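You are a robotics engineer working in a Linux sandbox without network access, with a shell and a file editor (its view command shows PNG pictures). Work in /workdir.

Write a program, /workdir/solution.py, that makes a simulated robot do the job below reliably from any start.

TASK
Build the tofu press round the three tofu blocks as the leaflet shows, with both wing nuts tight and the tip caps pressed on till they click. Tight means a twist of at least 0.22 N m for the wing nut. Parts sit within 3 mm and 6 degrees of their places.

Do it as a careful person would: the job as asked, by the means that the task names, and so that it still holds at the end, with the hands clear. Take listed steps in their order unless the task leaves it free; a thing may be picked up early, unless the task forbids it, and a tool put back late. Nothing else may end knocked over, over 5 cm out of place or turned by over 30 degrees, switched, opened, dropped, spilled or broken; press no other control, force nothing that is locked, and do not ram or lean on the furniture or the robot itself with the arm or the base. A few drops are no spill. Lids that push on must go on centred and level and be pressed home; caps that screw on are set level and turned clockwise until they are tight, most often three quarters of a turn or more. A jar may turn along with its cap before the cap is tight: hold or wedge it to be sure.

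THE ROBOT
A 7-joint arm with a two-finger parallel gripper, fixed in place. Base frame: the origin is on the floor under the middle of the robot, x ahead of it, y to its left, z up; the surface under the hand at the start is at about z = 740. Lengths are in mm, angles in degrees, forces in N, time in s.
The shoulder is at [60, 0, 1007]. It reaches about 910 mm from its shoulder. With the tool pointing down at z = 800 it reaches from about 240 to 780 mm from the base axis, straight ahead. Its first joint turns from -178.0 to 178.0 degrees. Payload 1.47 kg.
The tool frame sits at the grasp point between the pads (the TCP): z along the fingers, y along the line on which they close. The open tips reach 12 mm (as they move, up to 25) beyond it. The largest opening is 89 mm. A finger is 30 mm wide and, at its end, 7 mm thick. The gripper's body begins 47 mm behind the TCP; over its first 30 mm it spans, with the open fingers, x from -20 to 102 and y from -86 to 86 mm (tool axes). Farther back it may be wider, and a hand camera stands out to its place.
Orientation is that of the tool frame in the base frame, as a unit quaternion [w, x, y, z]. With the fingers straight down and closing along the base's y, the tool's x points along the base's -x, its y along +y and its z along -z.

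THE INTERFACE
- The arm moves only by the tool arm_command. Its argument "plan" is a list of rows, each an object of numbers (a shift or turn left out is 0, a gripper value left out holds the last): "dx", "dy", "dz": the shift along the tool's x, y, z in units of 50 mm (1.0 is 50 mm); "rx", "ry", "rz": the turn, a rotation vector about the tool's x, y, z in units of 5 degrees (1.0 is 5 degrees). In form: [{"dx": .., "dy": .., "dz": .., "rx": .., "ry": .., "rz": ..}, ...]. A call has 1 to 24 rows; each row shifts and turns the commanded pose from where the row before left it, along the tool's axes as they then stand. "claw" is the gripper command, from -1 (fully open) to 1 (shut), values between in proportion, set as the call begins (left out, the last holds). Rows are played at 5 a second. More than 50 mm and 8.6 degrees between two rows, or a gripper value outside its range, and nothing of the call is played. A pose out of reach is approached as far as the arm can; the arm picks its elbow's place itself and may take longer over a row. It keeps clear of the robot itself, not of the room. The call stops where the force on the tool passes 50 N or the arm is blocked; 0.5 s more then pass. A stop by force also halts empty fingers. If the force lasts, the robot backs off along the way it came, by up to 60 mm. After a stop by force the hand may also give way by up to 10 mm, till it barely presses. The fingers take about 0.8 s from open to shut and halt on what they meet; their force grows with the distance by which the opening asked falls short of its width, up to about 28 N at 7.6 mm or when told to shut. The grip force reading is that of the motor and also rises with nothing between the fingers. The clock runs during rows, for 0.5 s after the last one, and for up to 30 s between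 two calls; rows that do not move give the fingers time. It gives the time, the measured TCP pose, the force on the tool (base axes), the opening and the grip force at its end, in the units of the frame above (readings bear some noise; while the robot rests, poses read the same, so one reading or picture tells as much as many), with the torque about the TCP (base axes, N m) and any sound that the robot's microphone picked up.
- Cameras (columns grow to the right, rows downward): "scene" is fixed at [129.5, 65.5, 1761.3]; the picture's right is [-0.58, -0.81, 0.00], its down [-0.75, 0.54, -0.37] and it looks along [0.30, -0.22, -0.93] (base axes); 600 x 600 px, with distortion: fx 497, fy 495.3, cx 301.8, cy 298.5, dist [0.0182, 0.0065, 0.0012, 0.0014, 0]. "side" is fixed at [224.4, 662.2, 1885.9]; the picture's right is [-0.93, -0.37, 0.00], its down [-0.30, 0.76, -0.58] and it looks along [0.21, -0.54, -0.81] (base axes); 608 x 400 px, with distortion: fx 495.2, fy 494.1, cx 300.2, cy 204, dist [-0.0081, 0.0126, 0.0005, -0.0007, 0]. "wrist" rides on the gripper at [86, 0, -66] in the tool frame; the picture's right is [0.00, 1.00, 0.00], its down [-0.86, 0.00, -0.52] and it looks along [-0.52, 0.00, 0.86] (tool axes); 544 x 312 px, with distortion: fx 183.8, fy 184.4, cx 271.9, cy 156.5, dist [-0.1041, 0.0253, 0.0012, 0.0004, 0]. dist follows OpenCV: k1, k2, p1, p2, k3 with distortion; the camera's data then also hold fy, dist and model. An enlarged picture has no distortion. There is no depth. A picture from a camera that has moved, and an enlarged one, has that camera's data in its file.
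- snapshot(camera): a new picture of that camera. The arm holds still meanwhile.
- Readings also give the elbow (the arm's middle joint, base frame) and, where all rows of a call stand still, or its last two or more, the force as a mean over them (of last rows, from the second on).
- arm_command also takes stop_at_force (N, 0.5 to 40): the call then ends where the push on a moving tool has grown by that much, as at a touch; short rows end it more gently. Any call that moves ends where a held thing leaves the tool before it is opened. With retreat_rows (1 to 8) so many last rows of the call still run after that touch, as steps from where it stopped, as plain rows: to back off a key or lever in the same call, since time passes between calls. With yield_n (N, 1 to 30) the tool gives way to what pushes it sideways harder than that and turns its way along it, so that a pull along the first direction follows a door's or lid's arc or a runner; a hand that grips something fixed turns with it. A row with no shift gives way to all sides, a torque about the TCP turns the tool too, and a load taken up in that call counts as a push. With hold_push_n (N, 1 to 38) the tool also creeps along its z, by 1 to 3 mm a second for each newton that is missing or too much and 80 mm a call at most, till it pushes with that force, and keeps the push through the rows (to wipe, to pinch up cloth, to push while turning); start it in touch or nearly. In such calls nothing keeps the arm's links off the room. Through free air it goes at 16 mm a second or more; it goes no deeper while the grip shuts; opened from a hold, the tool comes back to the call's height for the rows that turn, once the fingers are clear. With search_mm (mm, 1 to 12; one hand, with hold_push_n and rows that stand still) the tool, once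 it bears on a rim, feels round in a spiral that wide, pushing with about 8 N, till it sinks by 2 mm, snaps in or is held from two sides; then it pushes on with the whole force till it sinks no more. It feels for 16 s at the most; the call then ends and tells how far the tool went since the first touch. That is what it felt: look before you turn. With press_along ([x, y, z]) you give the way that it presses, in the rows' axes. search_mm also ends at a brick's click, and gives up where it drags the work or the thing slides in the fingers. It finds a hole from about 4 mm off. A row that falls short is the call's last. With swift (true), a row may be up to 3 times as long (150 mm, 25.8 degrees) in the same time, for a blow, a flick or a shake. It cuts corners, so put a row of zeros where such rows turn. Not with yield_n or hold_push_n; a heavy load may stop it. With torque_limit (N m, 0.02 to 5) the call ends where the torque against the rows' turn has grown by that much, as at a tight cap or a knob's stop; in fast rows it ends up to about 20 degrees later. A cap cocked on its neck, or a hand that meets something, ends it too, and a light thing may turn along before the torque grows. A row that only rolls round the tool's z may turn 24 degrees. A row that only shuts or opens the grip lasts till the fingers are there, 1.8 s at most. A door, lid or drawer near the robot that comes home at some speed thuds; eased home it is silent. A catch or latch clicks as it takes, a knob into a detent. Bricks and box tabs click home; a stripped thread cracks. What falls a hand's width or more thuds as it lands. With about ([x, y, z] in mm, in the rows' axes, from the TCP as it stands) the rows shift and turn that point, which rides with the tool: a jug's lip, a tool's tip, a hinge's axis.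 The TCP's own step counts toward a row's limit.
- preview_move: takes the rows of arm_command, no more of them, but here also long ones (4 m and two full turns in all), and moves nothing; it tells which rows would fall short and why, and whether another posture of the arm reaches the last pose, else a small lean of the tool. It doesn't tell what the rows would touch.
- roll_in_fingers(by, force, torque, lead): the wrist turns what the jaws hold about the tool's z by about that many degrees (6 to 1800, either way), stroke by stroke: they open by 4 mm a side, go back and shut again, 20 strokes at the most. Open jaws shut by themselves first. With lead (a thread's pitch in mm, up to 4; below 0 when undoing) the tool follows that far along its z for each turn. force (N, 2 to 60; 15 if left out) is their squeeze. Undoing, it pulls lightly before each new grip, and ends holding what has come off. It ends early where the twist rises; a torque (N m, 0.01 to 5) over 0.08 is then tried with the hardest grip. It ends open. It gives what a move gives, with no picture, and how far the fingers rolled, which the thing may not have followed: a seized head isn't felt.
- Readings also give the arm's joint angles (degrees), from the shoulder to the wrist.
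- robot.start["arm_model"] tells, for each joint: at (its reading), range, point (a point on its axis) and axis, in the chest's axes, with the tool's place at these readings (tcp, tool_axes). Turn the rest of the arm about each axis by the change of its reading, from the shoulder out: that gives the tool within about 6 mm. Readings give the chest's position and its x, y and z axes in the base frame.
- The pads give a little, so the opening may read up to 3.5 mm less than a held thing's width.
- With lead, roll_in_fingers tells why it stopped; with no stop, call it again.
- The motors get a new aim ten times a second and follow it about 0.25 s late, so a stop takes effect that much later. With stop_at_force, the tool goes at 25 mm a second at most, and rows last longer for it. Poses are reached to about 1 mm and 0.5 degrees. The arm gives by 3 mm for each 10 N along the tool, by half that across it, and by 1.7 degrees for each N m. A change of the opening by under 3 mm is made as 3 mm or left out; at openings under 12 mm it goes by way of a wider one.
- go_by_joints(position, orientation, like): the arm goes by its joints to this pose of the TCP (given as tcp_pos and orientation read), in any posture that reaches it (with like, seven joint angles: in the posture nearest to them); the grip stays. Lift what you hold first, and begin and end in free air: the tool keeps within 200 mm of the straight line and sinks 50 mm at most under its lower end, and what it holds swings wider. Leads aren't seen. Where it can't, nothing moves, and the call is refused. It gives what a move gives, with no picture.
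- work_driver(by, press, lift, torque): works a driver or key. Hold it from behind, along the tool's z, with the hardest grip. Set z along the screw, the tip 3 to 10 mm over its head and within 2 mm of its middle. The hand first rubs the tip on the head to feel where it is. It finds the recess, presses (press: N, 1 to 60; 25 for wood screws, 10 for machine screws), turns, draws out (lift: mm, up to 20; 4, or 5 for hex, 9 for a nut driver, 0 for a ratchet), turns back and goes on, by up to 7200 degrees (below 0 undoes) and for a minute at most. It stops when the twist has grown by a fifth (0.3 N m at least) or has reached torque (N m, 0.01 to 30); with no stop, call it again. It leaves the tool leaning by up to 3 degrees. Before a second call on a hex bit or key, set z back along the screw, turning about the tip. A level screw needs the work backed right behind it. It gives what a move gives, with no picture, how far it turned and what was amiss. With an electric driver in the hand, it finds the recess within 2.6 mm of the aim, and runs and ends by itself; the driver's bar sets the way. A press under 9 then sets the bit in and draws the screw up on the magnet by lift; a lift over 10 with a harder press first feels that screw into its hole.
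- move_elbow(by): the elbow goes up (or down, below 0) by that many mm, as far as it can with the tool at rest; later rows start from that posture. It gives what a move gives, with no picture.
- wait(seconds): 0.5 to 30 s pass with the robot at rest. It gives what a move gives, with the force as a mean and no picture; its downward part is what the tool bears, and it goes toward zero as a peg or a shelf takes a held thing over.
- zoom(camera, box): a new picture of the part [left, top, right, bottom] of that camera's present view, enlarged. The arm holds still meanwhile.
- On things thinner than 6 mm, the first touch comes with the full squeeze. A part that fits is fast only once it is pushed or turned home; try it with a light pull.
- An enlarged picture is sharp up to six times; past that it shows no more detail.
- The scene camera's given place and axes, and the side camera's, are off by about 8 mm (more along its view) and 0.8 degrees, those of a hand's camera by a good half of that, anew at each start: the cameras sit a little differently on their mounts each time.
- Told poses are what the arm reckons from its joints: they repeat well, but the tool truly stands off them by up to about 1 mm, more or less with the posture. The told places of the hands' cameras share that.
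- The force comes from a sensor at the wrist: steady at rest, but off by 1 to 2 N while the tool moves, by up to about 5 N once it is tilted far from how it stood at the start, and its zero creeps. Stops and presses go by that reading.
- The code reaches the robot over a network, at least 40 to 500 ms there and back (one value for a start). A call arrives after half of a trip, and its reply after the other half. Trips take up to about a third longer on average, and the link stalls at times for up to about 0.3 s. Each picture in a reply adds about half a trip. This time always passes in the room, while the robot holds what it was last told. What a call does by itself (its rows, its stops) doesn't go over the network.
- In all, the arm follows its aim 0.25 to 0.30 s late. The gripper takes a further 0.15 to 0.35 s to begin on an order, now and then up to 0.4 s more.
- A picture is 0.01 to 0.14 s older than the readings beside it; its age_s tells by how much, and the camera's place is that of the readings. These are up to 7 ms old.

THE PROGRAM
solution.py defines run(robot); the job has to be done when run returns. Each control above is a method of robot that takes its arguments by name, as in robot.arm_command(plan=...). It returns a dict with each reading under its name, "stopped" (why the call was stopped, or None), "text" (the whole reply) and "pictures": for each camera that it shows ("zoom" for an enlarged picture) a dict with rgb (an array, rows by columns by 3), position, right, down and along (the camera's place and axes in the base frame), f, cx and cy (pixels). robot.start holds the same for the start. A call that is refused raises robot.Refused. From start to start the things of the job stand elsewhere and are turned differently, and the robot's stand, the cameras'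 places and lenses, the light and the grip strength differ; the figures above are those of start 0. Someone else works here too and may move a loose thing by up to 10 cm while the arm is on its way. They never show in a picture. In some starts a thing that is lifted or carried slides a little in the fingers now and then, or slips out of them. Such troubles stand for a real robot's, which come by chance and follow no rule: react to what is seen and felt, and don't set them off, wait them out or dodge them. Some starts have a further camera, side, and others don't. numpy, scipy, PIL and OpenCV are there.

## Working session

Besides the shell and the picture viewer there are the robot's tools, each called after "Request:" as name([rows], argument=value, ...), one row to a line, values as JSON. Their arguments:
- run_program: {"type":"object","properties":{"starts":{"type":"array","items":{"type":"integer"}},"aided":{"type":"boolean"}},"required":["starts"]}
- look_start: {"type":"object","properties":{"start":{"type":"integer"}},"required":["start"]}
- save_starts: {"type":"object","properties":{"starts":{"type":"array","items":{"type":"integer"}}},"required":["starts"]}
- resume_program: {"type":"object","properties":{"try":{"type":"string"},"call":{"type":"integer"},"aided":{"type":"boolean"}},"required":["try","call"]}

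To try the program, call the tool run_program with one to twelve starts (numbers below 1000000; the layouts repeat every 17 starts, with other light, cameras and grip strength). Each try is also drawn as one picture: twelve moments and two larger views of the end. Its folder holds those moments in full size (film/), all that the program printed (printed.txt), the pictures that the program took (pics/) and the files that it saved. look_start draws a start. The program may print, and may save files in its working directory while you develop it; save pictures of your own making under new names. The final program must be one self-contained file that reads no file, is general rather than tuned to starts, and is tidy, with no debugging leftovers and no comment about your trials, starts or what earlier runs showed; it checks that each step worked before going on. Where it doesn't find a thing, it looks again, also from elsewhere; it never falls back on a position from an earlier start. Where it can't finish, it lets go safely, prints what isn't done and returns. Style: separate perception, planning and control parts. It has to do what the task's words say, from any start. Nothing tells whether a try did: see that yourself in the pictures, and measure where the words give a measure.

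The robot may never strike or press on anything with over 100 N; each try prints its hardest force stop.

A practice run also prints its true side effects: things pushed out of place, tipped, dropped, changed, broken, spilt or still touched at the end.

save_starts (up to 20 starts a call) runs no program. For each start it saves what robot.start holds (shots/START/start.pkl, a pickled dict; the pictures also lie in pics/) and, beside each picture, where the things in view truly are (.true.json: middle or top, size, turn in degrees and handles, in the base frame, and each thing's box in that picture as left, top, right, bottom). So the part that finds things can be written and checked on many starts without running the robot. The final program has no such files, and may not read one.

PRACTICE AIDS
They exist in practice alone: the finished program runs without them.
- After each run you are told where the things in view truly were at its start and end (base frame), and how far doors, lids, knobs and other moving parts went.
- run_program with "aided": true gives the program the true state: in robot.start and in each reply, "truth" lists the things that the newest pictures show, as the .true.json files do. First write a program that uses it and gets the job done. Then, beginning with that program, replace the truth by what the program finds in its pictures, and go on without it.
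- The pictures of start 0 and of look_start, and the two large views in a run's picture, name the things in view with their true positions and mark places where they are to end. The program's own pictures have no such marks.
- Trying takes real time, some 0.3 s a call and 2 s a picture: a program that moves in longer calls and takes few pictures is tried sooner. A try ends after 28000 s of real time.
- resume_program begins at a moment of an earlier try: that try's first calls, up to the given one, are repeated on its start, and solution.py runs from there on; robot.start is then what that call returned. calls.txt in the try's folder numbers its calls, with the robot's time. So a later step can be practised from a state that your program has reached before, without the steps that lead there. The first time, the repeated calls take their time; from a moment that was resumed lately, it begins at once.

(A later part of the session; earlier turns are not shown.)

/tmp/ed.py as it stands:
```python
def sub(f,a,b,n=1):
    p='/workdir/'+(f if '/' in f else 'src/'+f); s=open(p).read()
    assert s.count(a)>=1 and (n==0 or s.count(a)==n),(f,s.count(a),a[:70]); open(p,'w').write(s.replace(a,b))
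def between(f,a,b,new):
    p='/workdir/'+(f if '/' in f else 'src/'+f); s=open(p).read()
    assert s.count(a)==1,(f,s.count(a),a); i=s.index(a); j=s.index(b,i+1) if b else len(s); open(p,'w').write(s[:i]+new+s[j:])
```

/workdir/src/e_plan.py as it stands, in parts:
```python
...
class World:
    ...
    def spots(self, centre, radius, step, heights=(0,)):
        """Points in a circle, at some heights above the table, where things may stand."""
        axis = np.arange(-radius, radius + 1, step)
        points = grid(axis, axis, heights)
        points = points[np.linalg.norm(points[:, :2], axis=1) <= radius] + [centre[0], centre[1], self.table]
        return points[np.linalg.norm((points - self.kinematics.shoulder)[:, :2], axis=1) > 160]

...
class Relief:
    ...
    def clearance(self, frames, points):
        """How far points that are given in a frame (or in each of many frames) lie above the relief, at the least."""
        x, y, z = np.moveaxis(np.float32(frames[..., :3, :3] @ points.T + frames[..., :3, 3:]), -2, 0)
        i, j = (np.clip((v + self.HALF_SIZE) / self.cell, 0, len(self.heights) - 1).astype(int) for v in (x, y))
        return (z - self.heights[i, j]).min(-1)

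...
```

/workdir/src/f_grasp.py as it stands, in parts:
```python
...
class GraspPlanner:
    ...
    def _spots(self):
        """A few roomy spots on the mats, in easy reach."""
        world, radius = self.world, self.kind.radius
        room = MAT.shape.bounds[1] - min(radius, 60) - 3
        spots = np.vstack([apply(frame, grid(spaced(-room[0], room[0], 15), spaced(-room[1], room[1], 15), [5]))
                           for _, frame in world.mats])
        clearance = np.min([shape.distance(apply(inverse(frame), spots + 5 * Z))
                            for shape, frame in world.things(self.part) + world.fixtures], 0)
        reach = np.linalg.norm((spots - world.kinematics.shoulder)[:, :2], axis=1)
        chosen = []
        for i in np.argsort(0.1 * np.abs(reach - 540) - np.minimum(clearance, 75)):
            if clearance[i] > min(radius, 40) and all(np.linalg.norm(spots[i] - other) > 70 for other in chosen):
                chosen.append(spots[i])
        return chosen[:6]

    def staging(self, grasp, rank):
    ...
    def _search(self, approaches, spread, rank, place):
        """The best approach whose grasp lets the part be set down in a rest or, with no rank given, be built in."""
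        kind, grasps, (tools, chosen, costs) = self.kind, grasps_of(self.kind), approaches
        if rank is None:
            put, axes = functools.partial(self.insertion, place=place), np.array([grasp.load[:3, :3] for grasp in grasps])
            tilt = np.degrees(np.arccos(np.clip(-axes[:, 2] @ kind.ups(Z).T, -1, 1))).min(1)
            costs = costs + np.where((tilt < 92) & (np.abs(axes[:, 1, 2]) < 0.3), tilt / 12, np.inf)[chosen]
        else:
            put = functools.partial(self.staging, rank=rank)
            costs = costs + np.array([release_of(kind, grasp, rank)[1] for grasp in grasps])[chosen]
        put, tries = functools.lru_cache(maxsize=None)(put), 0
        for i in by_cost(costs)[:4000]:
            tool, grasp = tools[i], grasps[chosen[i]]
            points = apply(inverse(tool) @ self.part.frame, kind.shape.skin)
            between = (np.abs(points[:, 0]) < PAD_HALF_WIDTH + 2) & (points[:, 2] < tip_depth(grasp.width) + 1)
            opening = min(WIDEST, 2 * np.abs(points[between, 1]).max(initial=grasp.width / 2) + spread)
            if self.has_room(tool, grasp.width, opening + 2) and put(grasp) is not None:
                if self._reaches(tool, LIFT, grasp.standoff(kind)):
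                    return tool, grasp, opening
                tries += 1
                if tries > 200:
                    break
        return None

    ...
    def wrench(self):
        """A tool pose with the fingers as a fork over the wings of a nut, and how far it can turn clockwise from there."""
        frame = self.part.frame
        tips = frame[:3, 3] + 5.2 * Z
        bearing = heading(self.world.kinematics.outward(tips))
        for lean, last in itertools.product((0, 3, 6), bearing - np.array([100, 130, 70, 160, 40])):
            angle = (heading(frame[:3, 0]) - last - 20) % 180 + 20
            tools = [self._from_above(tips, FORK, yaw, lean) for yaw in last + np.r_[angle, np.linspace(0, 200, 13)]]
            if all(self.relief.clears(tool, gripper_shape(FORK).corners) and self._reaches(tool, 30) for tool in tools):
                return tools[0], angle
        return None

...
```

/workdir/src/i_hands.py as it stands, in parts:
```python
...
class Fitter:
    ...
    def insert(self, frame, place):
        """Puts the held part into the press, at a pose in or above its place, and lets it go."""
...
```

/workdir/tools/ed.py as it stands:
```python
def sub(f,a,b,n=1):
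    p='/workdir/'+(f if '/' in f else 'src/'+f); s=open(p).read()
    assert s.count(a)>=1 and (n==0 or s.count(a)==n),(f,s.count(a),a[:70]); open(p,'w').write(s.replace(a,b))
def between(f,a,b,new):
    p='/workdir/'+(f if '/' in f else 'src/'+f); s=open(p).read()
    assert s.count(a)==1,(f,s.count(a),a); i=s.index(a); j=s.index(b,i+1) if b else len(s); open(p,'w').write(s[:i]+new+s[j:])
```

```bash
cd /workdir && cat src/e_plan.py
```

```text
from d_detect import *  # BUILD-DROP

# ======================================================================================
# Planning: the arm's reach, the room that the hand needs, viewpoints and ways
# ======================================================================================


class Kinematics:
    """The arm's geometry. Postures keep the elbow straight above the arm's line."""

    FREE = [0, 1, 3, 4, 5, 6]
    ELBOW_BEND, LEAST_WRIST_BEND = (37.0, 172.0), 10.0

    def __init__(self, start):
        model = start["arm_model"]
        chest = pose(start["chest position"], np.transpose(start["chest axes"]))
        self.at = np.array(model["at"], float)
        self.low, self.high = (np.array(model["range"], float) + [6, -6]).T
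        self.low[3], self.high[3] = self.ELBOW_BEND
        self.points = apply(chest, model["point"])
        self.axes = unit(np.array(model["axis"]) @ chest[:3, :3].T)
        self.tool = chest @ pose(model["tcp"], Rotation.from_matrix(np.transpose(model["tool_axes"])).as_matrix())
        self.shoulder = self.points[0]
        self.twists = np.zeros((7, 4, 4))
        for twist, point, axis in zip(self.twists, self.points, self.axes):
            twist[:3, :3] = np.cross(np.eye(3), axis)
            twist[:3, 3] = np.cross(point, axis)
        wrist = apply(inverse(self.tool), self.points[5])
        self.wrist_aside, self.wrist_behind = np.linalg.norm(wrist[:2]), -wrist[2]
        self.spans = [np.linalg.norm(self.forward(bend * np.eye(7)[3])[1][5] - self.shoulder) for bend in self.ELBOW_BEND]

    def forward(self, joints):
        """The tool's pose, and each joint's point and axis."""
        angles = np.radians(joints - self.at)[:, None, None]
        steps = np.eye(4) + np.sin(angles) * self.twists + (1 - np.cos(angles)) * (self.twists @ self.twists)
        links = np.array(list(itertools.accumulate(steps, np.matmul)))
        return (links[-1] @ self.tool, np.einsum("nij,nj->ni", links[:, :3, :3], self.points) + links[:, :3, 3],
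                np.einsum("nij,nj->ni", links[:, :3, :3], self.axes))

    def outward(self, point):
        """The level direction from the shoulder to a point."""
        return unit((point - self.shoulder) * [1, 1, 0])

    def to_wrist(self, tools):
        return tools[..., :3, 3] - self.wrist_behind * tools[..., :3, 2] - self.shoulder

    def may_reach(self, tools):
        """A quick test for one pose or many: whether the wrist is neither too near nor too far."""
        wrist = self.to_wrist(tools)
        aside = np.linalg.norm(np.cross(wrist, tools[..., :3, 2]), axis=-1)
        straight = np.hypot((wrist * tools[..., :3, 2]).sum(-1), aside - self.wrist_aside)
        return (straight < self.spans[0]) & (straight > self.spans[1]) & (np.linalg.norm(wrist[..., :2], axis=-1) > 190)

    def solve(self, goal):
        """The joint angles for a pose of the tool, or None if it is out of easy reach.

        Only straight ahead may the upper arm lean far back; to the sides the elbow would near the camera's mast.
        """
        if not self.may_reach(goal):
            return None
        bearing = heading(self.to_wrist(goal))
        upright = turn_between(goal[:3, 2], -Z) @ goal[:3, 0]
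        joints = np.array([bearing, 0, 0, 110, 0, 70, wrap(bearing - heading(upright))], float)
        for _ in range(30):
            tool, points, axes = self.forward(joints)
            error = np.concatenate([goal[:3, 3] - tool[:3, 3],
                                    200 * cv2.Rodrigues(goal[:3, :3] @ tool[:3, :3].T)[0].ravel()])
            if np.linalg.norm(error) < 0.3:
                joints = wrap(joints)
                farthest_back = np.interp(abs(joints[0]), (20, 45), (-55, -34))
                easy = joints[1] > farthest_back and abs(joints[4]) < 110 and abs(joints[5]) > self.LEAST_WRIST_BEND
                return joints if easy and (joints > self.low).all() and (joints < self.high).all() else None
            jacobian = np.hstack([np.cross(axes, tool[:3, 3] - points), 200 * axes])[self.FREE]
            step = np.degrees(np.linalg.solve(jacobian @ jacobian.T + 30 * np.eye(6), jacobian @ error))
            joints[self.FREE] += step * min(1.0, 25 / np.abs(step).max())
        return None

    def balls(self, joints):
        """Centres of the balls that cover the wrist, and of those that cover the forearm."""
        tool, points, _ = self.forward(joints)
        return (tool[:3, 3] - np.outer((185, 225, 265), tool[:3, 2]),
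                points[5] + np.outer((0, 0.2, 0.4, 0.7), points[3] - points[5]))


@dataclass(eq=False)
class Part:
    """One part: where it was last seen, its place in the press once it is built in, and how often the fingers missed it."""

    kind: Kind
    frame: np.ndarray
    place: np.ndarray = None
    misses: int = 0


class World:
    """What is known to stand on the table."""

    def __init__(self, kinematics, table):
        self.kinematics, self.table = kinematics, table
        self.base = None
        self.mats, self.fixtures, self.parts = [], [], []
        self.grasps_tried = []
        self.column = Shape(40).rod(0, 0, 72, -400, 70), pose(kinematics.shoulder)

    def set_base(self, frame):
        """Takes a new pose of the base, with all that is built in, if it differs by more than a look can err."""
        distance, angle = gap(frame, self.base)
        if distance > 1.5 or angle > 0.7:
            for part in self.parts:
                if part.place is not None:
                    part.frame = frame @ inverse(self.base) @ part.frame
            self.base = frame

    def things(self, without=None):
        """Shapes and poses of the base and the parts."""
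        found = [(part.kind.shape, part.frame) for part in self.parts if part is not without]
        return found + ([(BASE.shape, self.base)] if self.base is not None else [])

    def press(self):
        """The shape of the base with all that has been built in."""
        shape = Shape(0).join(BASE.shape, np.eye(4))
        for part in self.parts:
            if part.place is not None:
                shape.join(part.kind.shape, inverse(self.base) @ part.frame)
        return shape

    def loose(self, kind):
        return [part for part in self.parts if part.kind is kind and part.place is None]

    def over_base(self, frame):
        return bool((np.abs(apply(inverse(self.base), frame[:3, 3])[:2]) < BASE.shape.bounds[1, :2]).all())

    def missing(self, kind):
        return len(kind.places) - sum(part.kind is kind for part in self.parts)

    def obstacles(self, without=None):
        return self.things(without) + self.mats + self.fixtures + [self.column]

    def ground(self, points):
        """The height of the table or mat under points."""
        height = np.full(np.shape(points)[:-1], self.table)
        for shape, frame in self.mats:
            inside = (np.abs(apply(inverse(frame), points)[..., :2]) < shape.corners.max(0)[:2]).all(-1)
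            height = np.where(inside, self.table + MAT_THICKNESS, height)
        return height

    def rested(self, kind, frame):
        """A measured pose, set exactly on the ground if it lies flat there."""
        drop = frame[2, 3] - kind.below(frame) - self.ground(frame[:3, 3])
        return shifted(frame, -drop * Z) if gap(kind.levelled(frame), frame)[1] < 0.5 and abs(drop) < 2.5 else frame

    def spots(self, centre, radius, step, heights=(0,)):
        """Points in a circle, at some heights above the table, where things may stand."""
        axis = np.arange(-radius, radius + 1, step)
        points = grid(axis, axis, heights)
        points = points[np.linalg.norm(points[:, :2], axis=1) <= radius] + [centre[0], centre[1], self.table]
        return points[np.linalg.norm((points - self.kinematics.shoulder)[:, :2], axis=1) > 160]

    def perches(self, centre, radius, step, reach):
        """The spots on the table and the mats, and those higher up that have something within reach to lie on."""
        layers = [self.spots(centre, radius, step, (0, MAT_THICKNESS))]
        for height in np.arange(MAT_THICKNESS + step, SHOULDER + 20, step):
            points = self.spots(centre, radius, step, [height])
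            away = np.min([shape.distance(apply(inverse(frame), points)) for shape, frame in self.things() + self.fixtures], 0)
            layers.append(points[(away > -step) & (away < max(step, reach / 2))])
        return np.vstack(layers)


class Relief:
    """A height map of all that stands on the table (but for one part), grown by a margin."""

    HALF_SIZE, WRIST_RADIUS, ARM_RADIUS, LEAFLET_ROOM = 1150, 47.0, 62.0, 12.0

    def __init__(self, world, margin, without=None):
        self.world, self.obstacles, self.cell = world, world.obstacles(without), max(1.0, margin / 3)
        axis = np.arange(-self.HALF_SIZE, self.HALF_SIZE, self.cell) + self.cell / 2
        self.heights = np.full((len(axis), len(axis)), world.table + margin, np.float32)
        for shape, frame in self.obstacles:
            corners, room = apply(frame, shape.corners), max(margin, self.LEAFLET_ROOM) if shape is LEAFLET.shape else margin
            window = tuple(slice(*np.searchsorted(axis, [v.min() - 1.4 * room, v.max() + 1.4 * room])) for v in corners.T[:2])
            x, y = np.float32(axis[window[0], None]), np.float32(axis[window[1]])
            for normals, offsets in shape.solids:
                normals = normals @ frame[:3, :3].T
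                top, bottom = np.inf, -np.inf
                for (a, b, c), d in zip((normals + 1e-5 * Z).tolist(), (offsets + room + normals @ frame[:3, 3]).tolist()):
                    height = (d - a * x) / c - b * y / c
                    top, bottom = (np.minimum(top, height), bottom) if c > 0 else (top, np.maximum(bottom, height))
                self.heights[window] = np.maximum(self.heights[window], np.where(top > bottom, top, 0))

    def clearance(self, frames, points):
        """How far points that are given in a frame (or in each of many frames) lie above the relief, at the least."""
        x, y, z = np.moveaxis(np.float32(frames[..., :3, :3] @ points.T + frames[..., :3, 3:]), -2, 0)
        i, j = (np.clip((v + self.HALF_SIZE) / self.cell, 0, len(self.heights) - 1).astype(int) for v in (x, y))
        return (z - self.heights[i, j]).min(-1)

    def clears(self, frames, points):
        return self.clearance(frames, points) > 0

    def clears_arm(self, joints):
        groups = zip(self.world.kinematics.balls(joints), (self.WRIST_RADIUS, self.ARM_RADIUS))
        return not any(balls[:, 2].min() < self.world.table + radius + 10
                       or any(shape.touches(apply(inverse(frame), balls), radius) for shape, frame in self.obstacles)
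                       for balls, radius in groups)

    def reaches(self, tool):
        """Whether the arm has a posture for a pose that keeps it clear."""
        joints = self.world.kinematics.solve(tool)
        return joints is not None and self.clears_arm(joints)


def pointing_down(yaw):
    """The tool's axes with the fingers straight down and the camera toward a heading."""
    return turn(Z, yaw) @ np.diag([1.0, -1.0, -1.0])


def plan_view(world, target, distance, wish, rolls=(0, 40, -40, 80, -80, 120, -120), unlike=(), subject=None):
    """A tool pose from which the camera sees a point, from about the wished direction, or None."""
    sight = CAMERA_MOUNT[:3, :3] @ unit([0, -0.3, 1])
    bearing = heading(world.kinematics.outward(target))
    others = [leaning(a, tilt) for tilt in (12, 24, 36, 48) for a in range(0, 360, 30)]
    relief = Relief(world, 25)
    for direction in [wish] + sorted(others, key=lambda d: angle_between(d, wish)):
        eye = target + distance * direction
        if any(angle_between(direction, d) < 22 for d in unlike):
            continue
        if subject and any(shape.hides(apply(inverse(frame), eye), apply(inverse(frame), [target + 15 * direction]), 3)[0]
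                           for shape, frame in world.things(subject) + world.fixtures):
            continue
        for roll in rolls:
            axes = pointing_down(bearing + roll)
            axes = turn_between(axes @ sight, -direction) @ axes
            tool = pose(eye - axes @ CAMERA_MOUNT[:3, 3], axes)
            if relief.clears(tool, gripper_shape(WIDEST).skin) and relief.reaches(tool):
                return tool
    return None


def postures_between(a, b, step):
    """The postures of a joint move, about so many mm of the hand's way apart."""
    return np.linspace(a, b, int(np.abs((b - a) * [9, 9, 9, 7, 4, 4, 3]).max() / step) + 3)[1:-1]


class WayPlanner:
    """Plans ways for the hand, and for a part that it holds (the load is its pose in the tool frame)."""

    def __init__(self, world, opening, part=None, load=None):
        self.world, self.kinematics, self.part, self.hand = world, world.kinematics, part, gripper_shape(opening)
        self.tight, self.wide = Relief(world, 2, part), Relief(world, 20, part)
        self.body = np.vstack([self.hand.hull] + ([apply(load, part.kind.shape.hull)] if part else []))

    def _raised(self, tool, height, drawn_in):
        for inward in drawn_in + np.array([0, 25, 60, 120, -40]):
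            lifted = shifted(tool, (height - tool[2, 3]) * Z - inward * self.kinematics.outward(tool[:3, 3]))
            posture = self.kinematics.solve(lifted)
            if posture is not None:
                return [(lifted, posture)]
        return []

    def _is_clear(self, posture, ends):
        """Whether a posture leaves room to spare; near the ends of the way and straight above them less will do."""
        tool = self.kinematics.forward(posture)[0]
        apart = np.array([np.abs(apply(tool - end, self.hand.corners)).max(0) for end in ends])
        away, aside = apart.max(1).min(), apart[:, :2].max(1).min()
        relief = self.wide if away > 70 and aside > 30 else self.tight
        return away <= 12 or (relief.clears(tool, self.body) and self.wide.clears_arm(posture))

    def corners(self, joints, goal):
        """Poses and postures that lead by joint moves to a goal, or None."""
        ends, last = (self.kinematics.forward(joints)[0], goal), self.kinematics.solve(goal)
        heights = self.world.table + np.array([0, 130, 170, 210, 250, 300, 360, 430] if last is not None else [])
        for drawn_in, height in itertools.product((0, 50, 110), heights):
            way = [step for tool in ends if height > tool[2, 3] + 10 for step in self._raised(tool, height, drawn_in)]
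            way.append((goal, last))
            postures = [joints] + [posture for _, posture in way]
            if all(self._is_clear(posture, ends) for a, b in zip(postures, postures[1:]) for posture in postures_between(a, b, 12)):
                return way
        return None

    def low_path(self, joints, way):
        """Poses in short steps along a way, lowered to just above all that stands on the table."""
        tools = [self.kinematics.forward(joints)[0]]
        for corner, posture in way:
            tools += [self.kinematics.forward(between)[0] for between in postures_between(joints, posture, 20)] + [corner]
            joints = posture
        tools = np.array(tools)
        tops = [apply(part.frame, part.kind.shape.corners)[:, 2].max() for part in self.world.parts
                if part.place is None and part is not self.part]
        lowest = (tools[:, 2, :3] @ self.body.T).min(1) + tools[:, 2, 3]
        drops = np.minimum(self.wide.clearance(tools, self.body), lowest - max(tops, default=0) - 5)
        drops *= [0] + [drop > 0 and self.wide.reaches(shifted(tool, -drop * Z)) for tool, drop in zip(tools[1:-1], drops[1:])] + [0]
        along = np.cumsum([0] + [np.abs(apply(a - b, self.body)[:, :2]).max() for a, b in zip(tools, tools[1:])])
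        heights = (tools[:, 2, 3] - drops - 3 * np.maximum(np.abs(along - along[:, None]) - 20, 0)).max(1)
        tools[:, 2, 3] = np.minimum(tools[:, 2, 3], heights)
        return [tool for tool, after in zip(tools[1:], tools[2:]) if max(gap(tool, after)) > 2] + [tools[-1]]
```

```bash
cd /workdir && cat src/i_hands.py src/j_job.py
```

```text
from h_search import *  # BUILD-DROP

# ======================================================================================
# The job: handling one part
# ======================================================================================


class Fitter:
    """Takes, carries, fits and fastens one part at a time."""

    TIGHT = 0.3
    SOFT_STEP = 3.1

    def __init__(self, arm, world, scout):
        self.arm, self.world, self.scout = arm, world, scout
        self.part = self.grasp = self.closed_at = None

    def _close(self, kind, width):
        """Shuts the fingers on a part; on tofu in short steps, which leave no dent. Returns whether they hold it."""
        arm = self.arm
        if kind is not TOFU:
            arm.grip(0)
            return width - 4.5 < arm.opening < width + 5
        for tightest in 0.92 * width + np.array([0.4, -0.9]):
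            for opening in np.arange(tightest, max(arm.opening - 3.5, width + 3), self.SOFT_STEP)[:6][::-1]:
                arm.grip(opening)
                if opening < width:
                    self._await_calm(opening)
            if arm.squeeze > 1:
                return True
        return False

    def _await_calm(self, opening):
        """Waits till the fingers have stopped swinging round the opening asked."""
        calm = 0
        for _ in range(12):
            self.arm.rest()
            calm = calm + 1 if abs(self.arm.opening - opening) < 1.5 and self.arm.squeeze < 6 else 0
            if calm == 2:
                return

    def holds_something(self):
        return self.arm.squeeze > 0.45 and self.arm.opening > 2.5

    def _regard(self, proof=0.15):
        """Looks at how the held part sits in the fingers."""
        self.arm.rest()
        self.part.frame = self.arm.tool @ self.grasp.load
        if not self.holds_something() or abs(self.arm.opening - self.closed_at) > 3:
            raise Setback(f"the {self.part.kind.name} has slipped")
        fit = self.scout.held(self.part, self.grasp.load, proof)
        if fit.edges > FAIR:
            self.grasp = Grasp(fit.frame, self.grasp.width)
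        self.part.frame = self.arm.tool @ self.grasp.load

    def _carry(self, frame):
        for _ in range(3):
            arrived = self.arm.carry(self.world, frame @ inverse(self.grasp.load), self.part, self.grasp.load)
            self._regard()
            if arrived:
                return
        raise Setback(f"the {self.part.kind.name} can't be carried")

    def lift(self):
        """Raises the held part straight up, out of the press if it is in there."""
        arm, kind = self.arm, self.part.kind
        frame, rise = arm.tool @ self.grasp.load, LIFT
        if self.world.over_base(frame):
            rise = max(10, (self.world.base @ kind.places[0])[2, 3] + kind.entry + 4 - frame[2, 3])
        goal = shifted(arm.aim, rise * Z)
        if arm.move(goal, speed=50):
            arm.move(goal, speed=25, stop_at_force=15)

    def pick(self, part, views, plan):
        arm = self.arm
        tool, grasp, opening = plan
        before = tool @ pose(-grasp.standoff(part.kind) * Z)
        self.world.grasps_tried.append(tool)
        arm.grip(opening)
        arm.travel(self.world, before)
        arm.rest()
        frame = self.scout.glance(part, views)
        if frame is None:
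            raise Setback(f"the {part.kind.name} has moved")
        tool, part.frame = shifted(tool, frame[:3, 3] - part.frame[:3, 3]), frame
        arm.approach(tool, 4)
        if gap(arm.tool, tool)[0] > 2.5 or not self._close(part.kind, grasp.width):
            arm.grip(opening)
            arm.clear_off(before)
            part.misses += 1
            raise Setback(f"the fingers missed the {part.kind.name}")
        self.part, self.closed_at = part, min(arm.opening, grasp.width)
        self.grasp = Grasp(shifted(grasp.load, (inverse(arm.tool) @ tool)[:3, 3] * [1, 0, 1]), grasp.width)
        self.lift()
        self._regard()

    def let_go(self):
        arm, part, grasp = self.arm, self.part, self.grasp
        part.frame, self.part = arm.tool @ grasp.load, None
        arm.grip(max(grasp.width, arm.opening) + RELEASE - 1)
        arm.clear_off(arm.aim @ pose(-max(grasp.standoff(part.kind), 35) * Z))

    def set_down(self):
        """Puts the held part on a free spot, as near to upright as the hand can."""
        part, kind, planner = self.part, self.part.kind, GraspPlanner(self.world, self.part, margin=0)
        for rank in range(len(kind.rests)):
            frame = planner.staging(self.grasp, rank)
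            if frame is not None:
                break
        else:
            raise Setback(f"there is no room to set down the {kind.name}")
        self.closed_at = self.arm.opening
        self._carry(shifted(frame, LIFT * Z))
        self.arm.approach(frame @ inverse(self.grasp.load), 2.5)
        self.let_go()
        level = kind.levelled(part.frame, rank)
        level[2, 3] = self.world.ground(level[:3, 3]) + kind.below(level)
        part.frame = kind.righted(level)

    def _feel_in(self, tool, height, tries):
        """Lowers the held part to a tool pose; where it stands on a rim, it tries again along a spiral.

        Returns how far above that pose it ends.
        """
        arm, centre, count = self.arm, tool, 0
        touch = 2 if self.part.kind is TOFU else 3
        for _ in range(tries):
            goal = shifted(centre, turn(Z, 137.5 * count) @ X * 0.45 * np.sqrt(count))
            if count:
                arm.move(shifted(arm.aim, 3 * Z), shifted(goal, (height + 3) * Z), speed=20)
            arm.move(goal, speed=7, stop_at_force=touch)
            before, height = height, arm.tool[2, 3] - tool[2, 3]
            if height < 1.8 or not self.holds_something():
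                break
            centre, count = (goal, 1) if height < before - 3 else (centre, count + 1)
        return height

    def insert(self, frame, place):
        """Puts the held part into the press, at a pose in or above its place, and lets it go."""
        arm, world, part, kind = self.arm, self.world, self.part, self.part.kind
        seat, planner = inverse(world.base) @ frame, GraspPlanner(world, part, margin=-1)
        height = kind.entry + 2 - (seat[2, 3] - place[2, 3])
        self._carry(shifted(frame, height * Z))
        for tries in (4, 10, 22):
            base = self.scout.check_base(part, self.grasp.load)
            if base is None:
                raise Setback("the base has moved")
            world.set_base(base)
            tool = base @ seat @ inverse(self.grasp.load)
            if not planner.has_room(tool, self.grasp.width, self.grasp.width + RELEASE):
                raise Setback(f"the {kind.name} has slid in the fingers")
            if tries == 4:
                arm.settle_at(shifted(tool, height * Z), apply(self.grasp.load, kind.shape.corners))
            else:
                arm.move(shifted(tool, height * Z), speed=20)
            height = self._feel_in(tool, height, tries)
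            if height < 1.8 or not self.holds_something():
                self.let_go()
                part.place, part.frame = place, base @ pose(place[:3, 3], seat[:3, :3])
                return
            height += 4
            arm.move(shifted(arm.aim, 4 * Z), speed=20)
            self._regard(proof=0.4 / tries)
        raise Setback(f"the {kind.name} does not go in")

    def tighten(self, part):
        """Runs a wing nut down in half turns, pushing on its wings. Returns whether it has taken the full twist."""
        arm, world = self.arm, self.world
        plan = GraspPlanner(world, part).wrench()
        if plan is None:
            raise Setback("the hand has no room to turn the wing nut")
        tool, stroke = plan
        end, proud = tool @ pose(rotation=turn(Z, stroke)), max(part.frame[2, 3] - (world.base @ part.place)[2, 3], 0)
        load, sunk, tight = inverse(tool) @ part.frame, THREAD_PITCH * stroke / 360, False

        def at(short):
            return end @ pose(min(sunk - THREAD_PITCH * short / 360, proud) * Z, turn(Z, -short))

        arm.grip(FORK)
        arm.travel(world, shifted(tool, 30 * Z))
        arm.rest()
        idle = [arm.twist]
        for _ in range(20):
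            if arm.move(at(stroke), speed=20, stop_at_force=4):
                above = arm.tool[2, 3] - at(stroke)[2, 3]
                if above > 2.5:
                    break
                end = shifted(end, (max(above, 0) + 0.7) * Z)
                arm.move(shifted(at(stroke), 2 * Z), at(stroke), speed=20)
            idle.append(arm.twist)
            seated = arm.move(at(stroke / 2), at(0), spin=60 if sunk < proud - 1.5 else 25, torque_limit=0.12)
            tight = bool(seated) and self._twist_home(np.median(idle))
            back = arm.aim @ pose(rotation=turn(Z, -FORK_PLAY))
            part.frame = back @ load
            arm.clear_off(back, shifted(back, 9 * Z))
            if seated:
                break
            arm.move(*[arm.aim @ pose(rotation=turn(Z, -angle)) for angle in (90, 180)], spin=115)
            stroke, sunk = 180 + FORK_PLAY, sunk + THREAD_PITCH / 2
        arm.move(shifted(arm.aim, 30 * Z))
        return tight

    def _twist_home(self, idle):
        """Turns on in small steps till the twist, read at rest, is that of a tight nut."""
        arm = self.arm
        for _ in range(30):
            arm.move(arm.aim @ pose(rotation=turn(Z, 1.5)), spin=10)
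            if arm.twist - idle >= self.TIGHT:
                arm.rest()
                if arm.twist - idle >= self.TIGHT:
                    return True
        return False

    def press(self, part, most):
        """Pushes a part down with the shut fingers, harder and harder, till it clicks or the force is the most allowed."""
        arm = self.arm
        tool = GraspPlanner(self.world, part).push()
        if tool is None:
            raise Setback(f"the hand has no room to press on the {part.kind.name}")
        arm.grip(0)
        arm.travel(self.world, shifted(tool, 15 * Z))
        arm.rest()
        idle, proud = arm.force, part.frame[2, 3] - (self.world.base @ part.place)[2, 3]
        arm.move(shifted(tool, -(proud + 3) * Z), speed=7, stop_at_force=3)
        for _ in range(30):
            push = arm.force - idle
            if arm.clicked or push[2] > most or arm.tool[2, 3] < tool[2, 3] - proud - 8:
                break
            arm.move(shifted(arm.aim, 0.1 * push * [1, 1, 0] - 1.2 * Z), speed=7)
        arm.move(shifted(arm.aim, 15 * Z), shifted(tool, 30 * Z), speed=40)
from i_hands import *  # BUILD-DROP

# ======================================================================================
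# The job: the steps of the leaflet
# ======================================================================================


class Builder:
    """Builds one part after another into the press, and checks each before it goes on."""

    TABLE_HEIGHT = 740.0
    ATTEMPTS = 14
    NEAR, NEAR_ENOUGH = (2.2, 4.0), (2.7, 5.0)

    def __init__(self, robot):
        self.arm = Arm(robot)
        self.world = World(Kinematics(robot.start), self.TABLE_HEIGHT)
        self.scout = Scout(self.arm, self.world)
        self.fitter = Fitter(self.arm, self.world, self.scout)
        self.lost_at, self.base_checked, self.tofu_checked = None, True, False

    def survey(self):
        """Looks round, first where the scene camera points."""
        scene = self.arm.robot.start["pictures"]["scene"]
        eye, along = np.array(scene["position"]), np.array(scene["along"])
        self.scout.survey(heading(self.world.kinematics.outward(eye + along * (self.TABLE_HEIGHT - eye[2]) / along[2])))
        self.lost_at = self.world.base[:3, 3]

    def _lose(self, part):
        self.world.parts.remove(part)
        self.lost_at = part.frame[:3, 3]

    def _put_in(self, part, place):
        """Takes a loose part and puts it in its place, or else sets it down so that it can be taken better."""
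        world, fitter, kind = self.world, self.fitter, part.kind
        views = part.misses < 2 and self.scout.inspect(part)
        if not views:
            self._lose(part)
            raise Setback(f"the {kind.name} has moved")
        if any(self._is_at(part, place, height, self.NEAR) for height in ((0, 2, 4) if kind is NUT else (0,))):
            part.place = place
            return
        plan = GraspPlanner(world, part).pick(place)
        if plan is None:
            raise Setback(f"the {kind.name} is out of the hand's reach")
        self.arm.sounds = ""
        fitter.pick(part, views, plan)
        for margin in (1.8, 0):
            frame = GraspPlanner(world, part, margin).insertion(fitter.grasp, place)
            if frame is not None:
                return fitter.insert(frame, place)
        fitter.set_down()
        raise Setback(f"the {kind.name} needs another grip")

    def _is_at(self, part, place, height, limits):
        return bool(np.less(part.kind.error(part.frame, shifted(self.world.base @ place, height * Z)), limits).all())

    def _sits(self, part, height=0, limits=NEAR):
        """Whether a part is seen at its place, or by the given height above it."""
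        frame = self.scout.examine(part)
        if frame is None:
            return False
        part.frame = frame
        return self._is_at(part, part.place, height, limits)

    def _make_fast(self, part):
        """Turns or presses a part home if it needs that. Returns whether it is home."""
        kind, fitter = part.kind, self.fitter
        if kind is NUT:
            return self._sits(part, 5, (7, 8)) and fitter.tighten(part) and self._sits(part)
        if kind is CAP:
            if not self.arm.clicked and self._sits(part, CAP.slides[0]):
                fitter.press(part, 42)
            return self._sits(part) and self.arm.clicked
        if self._sits(part):
            return True
        shift = offset(self.world.base @ part.place, part.frame)
        if kind is TOFU or kind.on_post or shift[2] < 1 or np.linalg.norm(shift[:2]) > 1.5:
            return False
        fitter.press(part, 6)
        return self._sits(part)

    def _build_in(self, kind, place):
        world = self.world
        part = min(world.loose(kind), key=lambda part: (not world.over_base(part.frame), gap(part.frame, world.column[1])[0]))
        try:
            self._put_in(part, place)
            if not self._make_fast(part):
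                raise Setback(f"the {kind.name} is not home")
        except Setback:
            part.place, self.base_checked = None, not world.over_base(part.frame)
            self.tofu_checked &= gap(part.frame, world.base)[0] > 220
            raise

    def _check_tofu(self):
        """Looks at the tofu blocks once more before the walls shut them in."""
        for part in self.world.parts:
            if part.kind is TOFU and not self._sits(part, limits=self.NEAR_ENOUGH):
                part.place = None
        self.tofu_checked = not self.world.loose(TOFU)

    def open_places(self):
        """The kinds and places that still lack a part, in the leaflet's order."""
        return [(kind, place) for kind in LEAFLET_ORDER for place in kind.places
                if not any(part.place is place for part in self.world.parts)]

    def build(self):
        world, setbacks = self.world, collections.Counter()
        while self.open_places():
            kind, place = self.open_places()[0]
            if not self.base_checked:
                self.scout.find_base_again()
                self.base_checked = True
            elif world.missing(kind):
                self.scout.search(kind, self.lost_at, place)
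            elif kind is LONG_WALL and not (self.tofu_checked or any(world.over_base(part.frame) for part in world.loose(kind))):
                self._check_tofu()
            else:
                try:
                    self._build_in(kind, place)
                except Setback:
                    setbacks[id(place)] += 1
                    if setbacks[id(place)] == self.ATTEMPTS:
                        raise
                    self.free_hand()

    def free_hand(self):
        """Sets down what the fingers still hold, or notes that it has fallen."""
        fitter, part = self.fitter, self.fitter.part
        if part is None:
            return
        fitter.lift()
        if fitter.holds_something():
            try:
                return fitter.set_down()
            except Setback:
                self.arm.move(shifted(self.arm.aim, (self.world.table - self.arm.aim[2, 3]) * Z), speed=15, stop_at_force=2.5)
                return fitter.let_go()
        fitter.part = None
        self._lose(part)

    def withdraw(self):
        """Takes the open hand up and away from the press."""
        arm, world = self.arm, self.world
        outward = world.kinematics.outward(arm.tool[:3, 3])
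        position = np.append((world.kinematics.shoulder + 400 * outward)[:2], world.table + 330)
        try:
            arm.travel(world, pose(position, pointing_down(heading(outward))))
        except Setback:
            arm.move(shifted(arm.aim, 80 * Z), speed=25, stop_at_force=10)
        arm.grip(WIDEST)


def run(robot):
    builder = Builder(robot)
    troubles = (Setback, robot.Refused, ValueError, IndexError)
    try:
        builder.survey()
        builder.build()
        print("The press is built: both wing nuts are tight and both caps have clicked on.")
    except troubles as trouble:
        print(f"Stopped: {trouble}. Not built in: {', '.join(kind.name for kind, _ in builder.open_places())}.")
    try:
        builder.free_hand()
        builder.withdraw()
    except troubles as trouble:
        print(f"The hand is not clear: {trouble}.")
```

```bash
cd /workdir && python - <<'E'
import sys; sys.path.insert(0,'tools')
from ed import *
sub('f_grasp.py','''        for i in np.argsort(0.1 * np.abs(reach - 540) - np.minimum(clearance, 75)):
            if clearance[i] > min(radius, 40) and all(np.linalg.norm(spots[i] - other) > 70 for other in chosen):
                chosen.append(spots[i])
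        return chosen[:6]
''','''        for i in np.argsort(0.1 * np.abs(reach - 540) - np.minimum(clearance, 75)):
            if clearance[i] > min(radius, 40) and all(np.linalg.norm(spots[i] - spots[j]) > 70 for j in chosen):
                chosen.append(i)
        return spots[([i for i in chosen if 300 < reach[i] < 700] or chosen)[:6]]
''')
sub('f_grasp.py','itertools.product((0, 3, 6), bearing','itertools.product((0, 3, 6, 9), bearing')
sub('f_grasp.py','if tries > 200:','if tries > 1200:')
E
timeout 550 python tools/fuzz.py s 16 34 71 133 85 1 2 3 4 5
```

```text
16 140 ok 
34 134 ok 
71 146 ok 
133 137 FAIL wing nut r734 {'wing nut is not home': 12, 'there is no clear way': 2}
85 137 ok 
1 125 ok 
2 126 ok 
3 127 ok 
4 128 FAIL tofu block r904 {"tofu block is out of hand's reach": 14}
5 129 ok 
```

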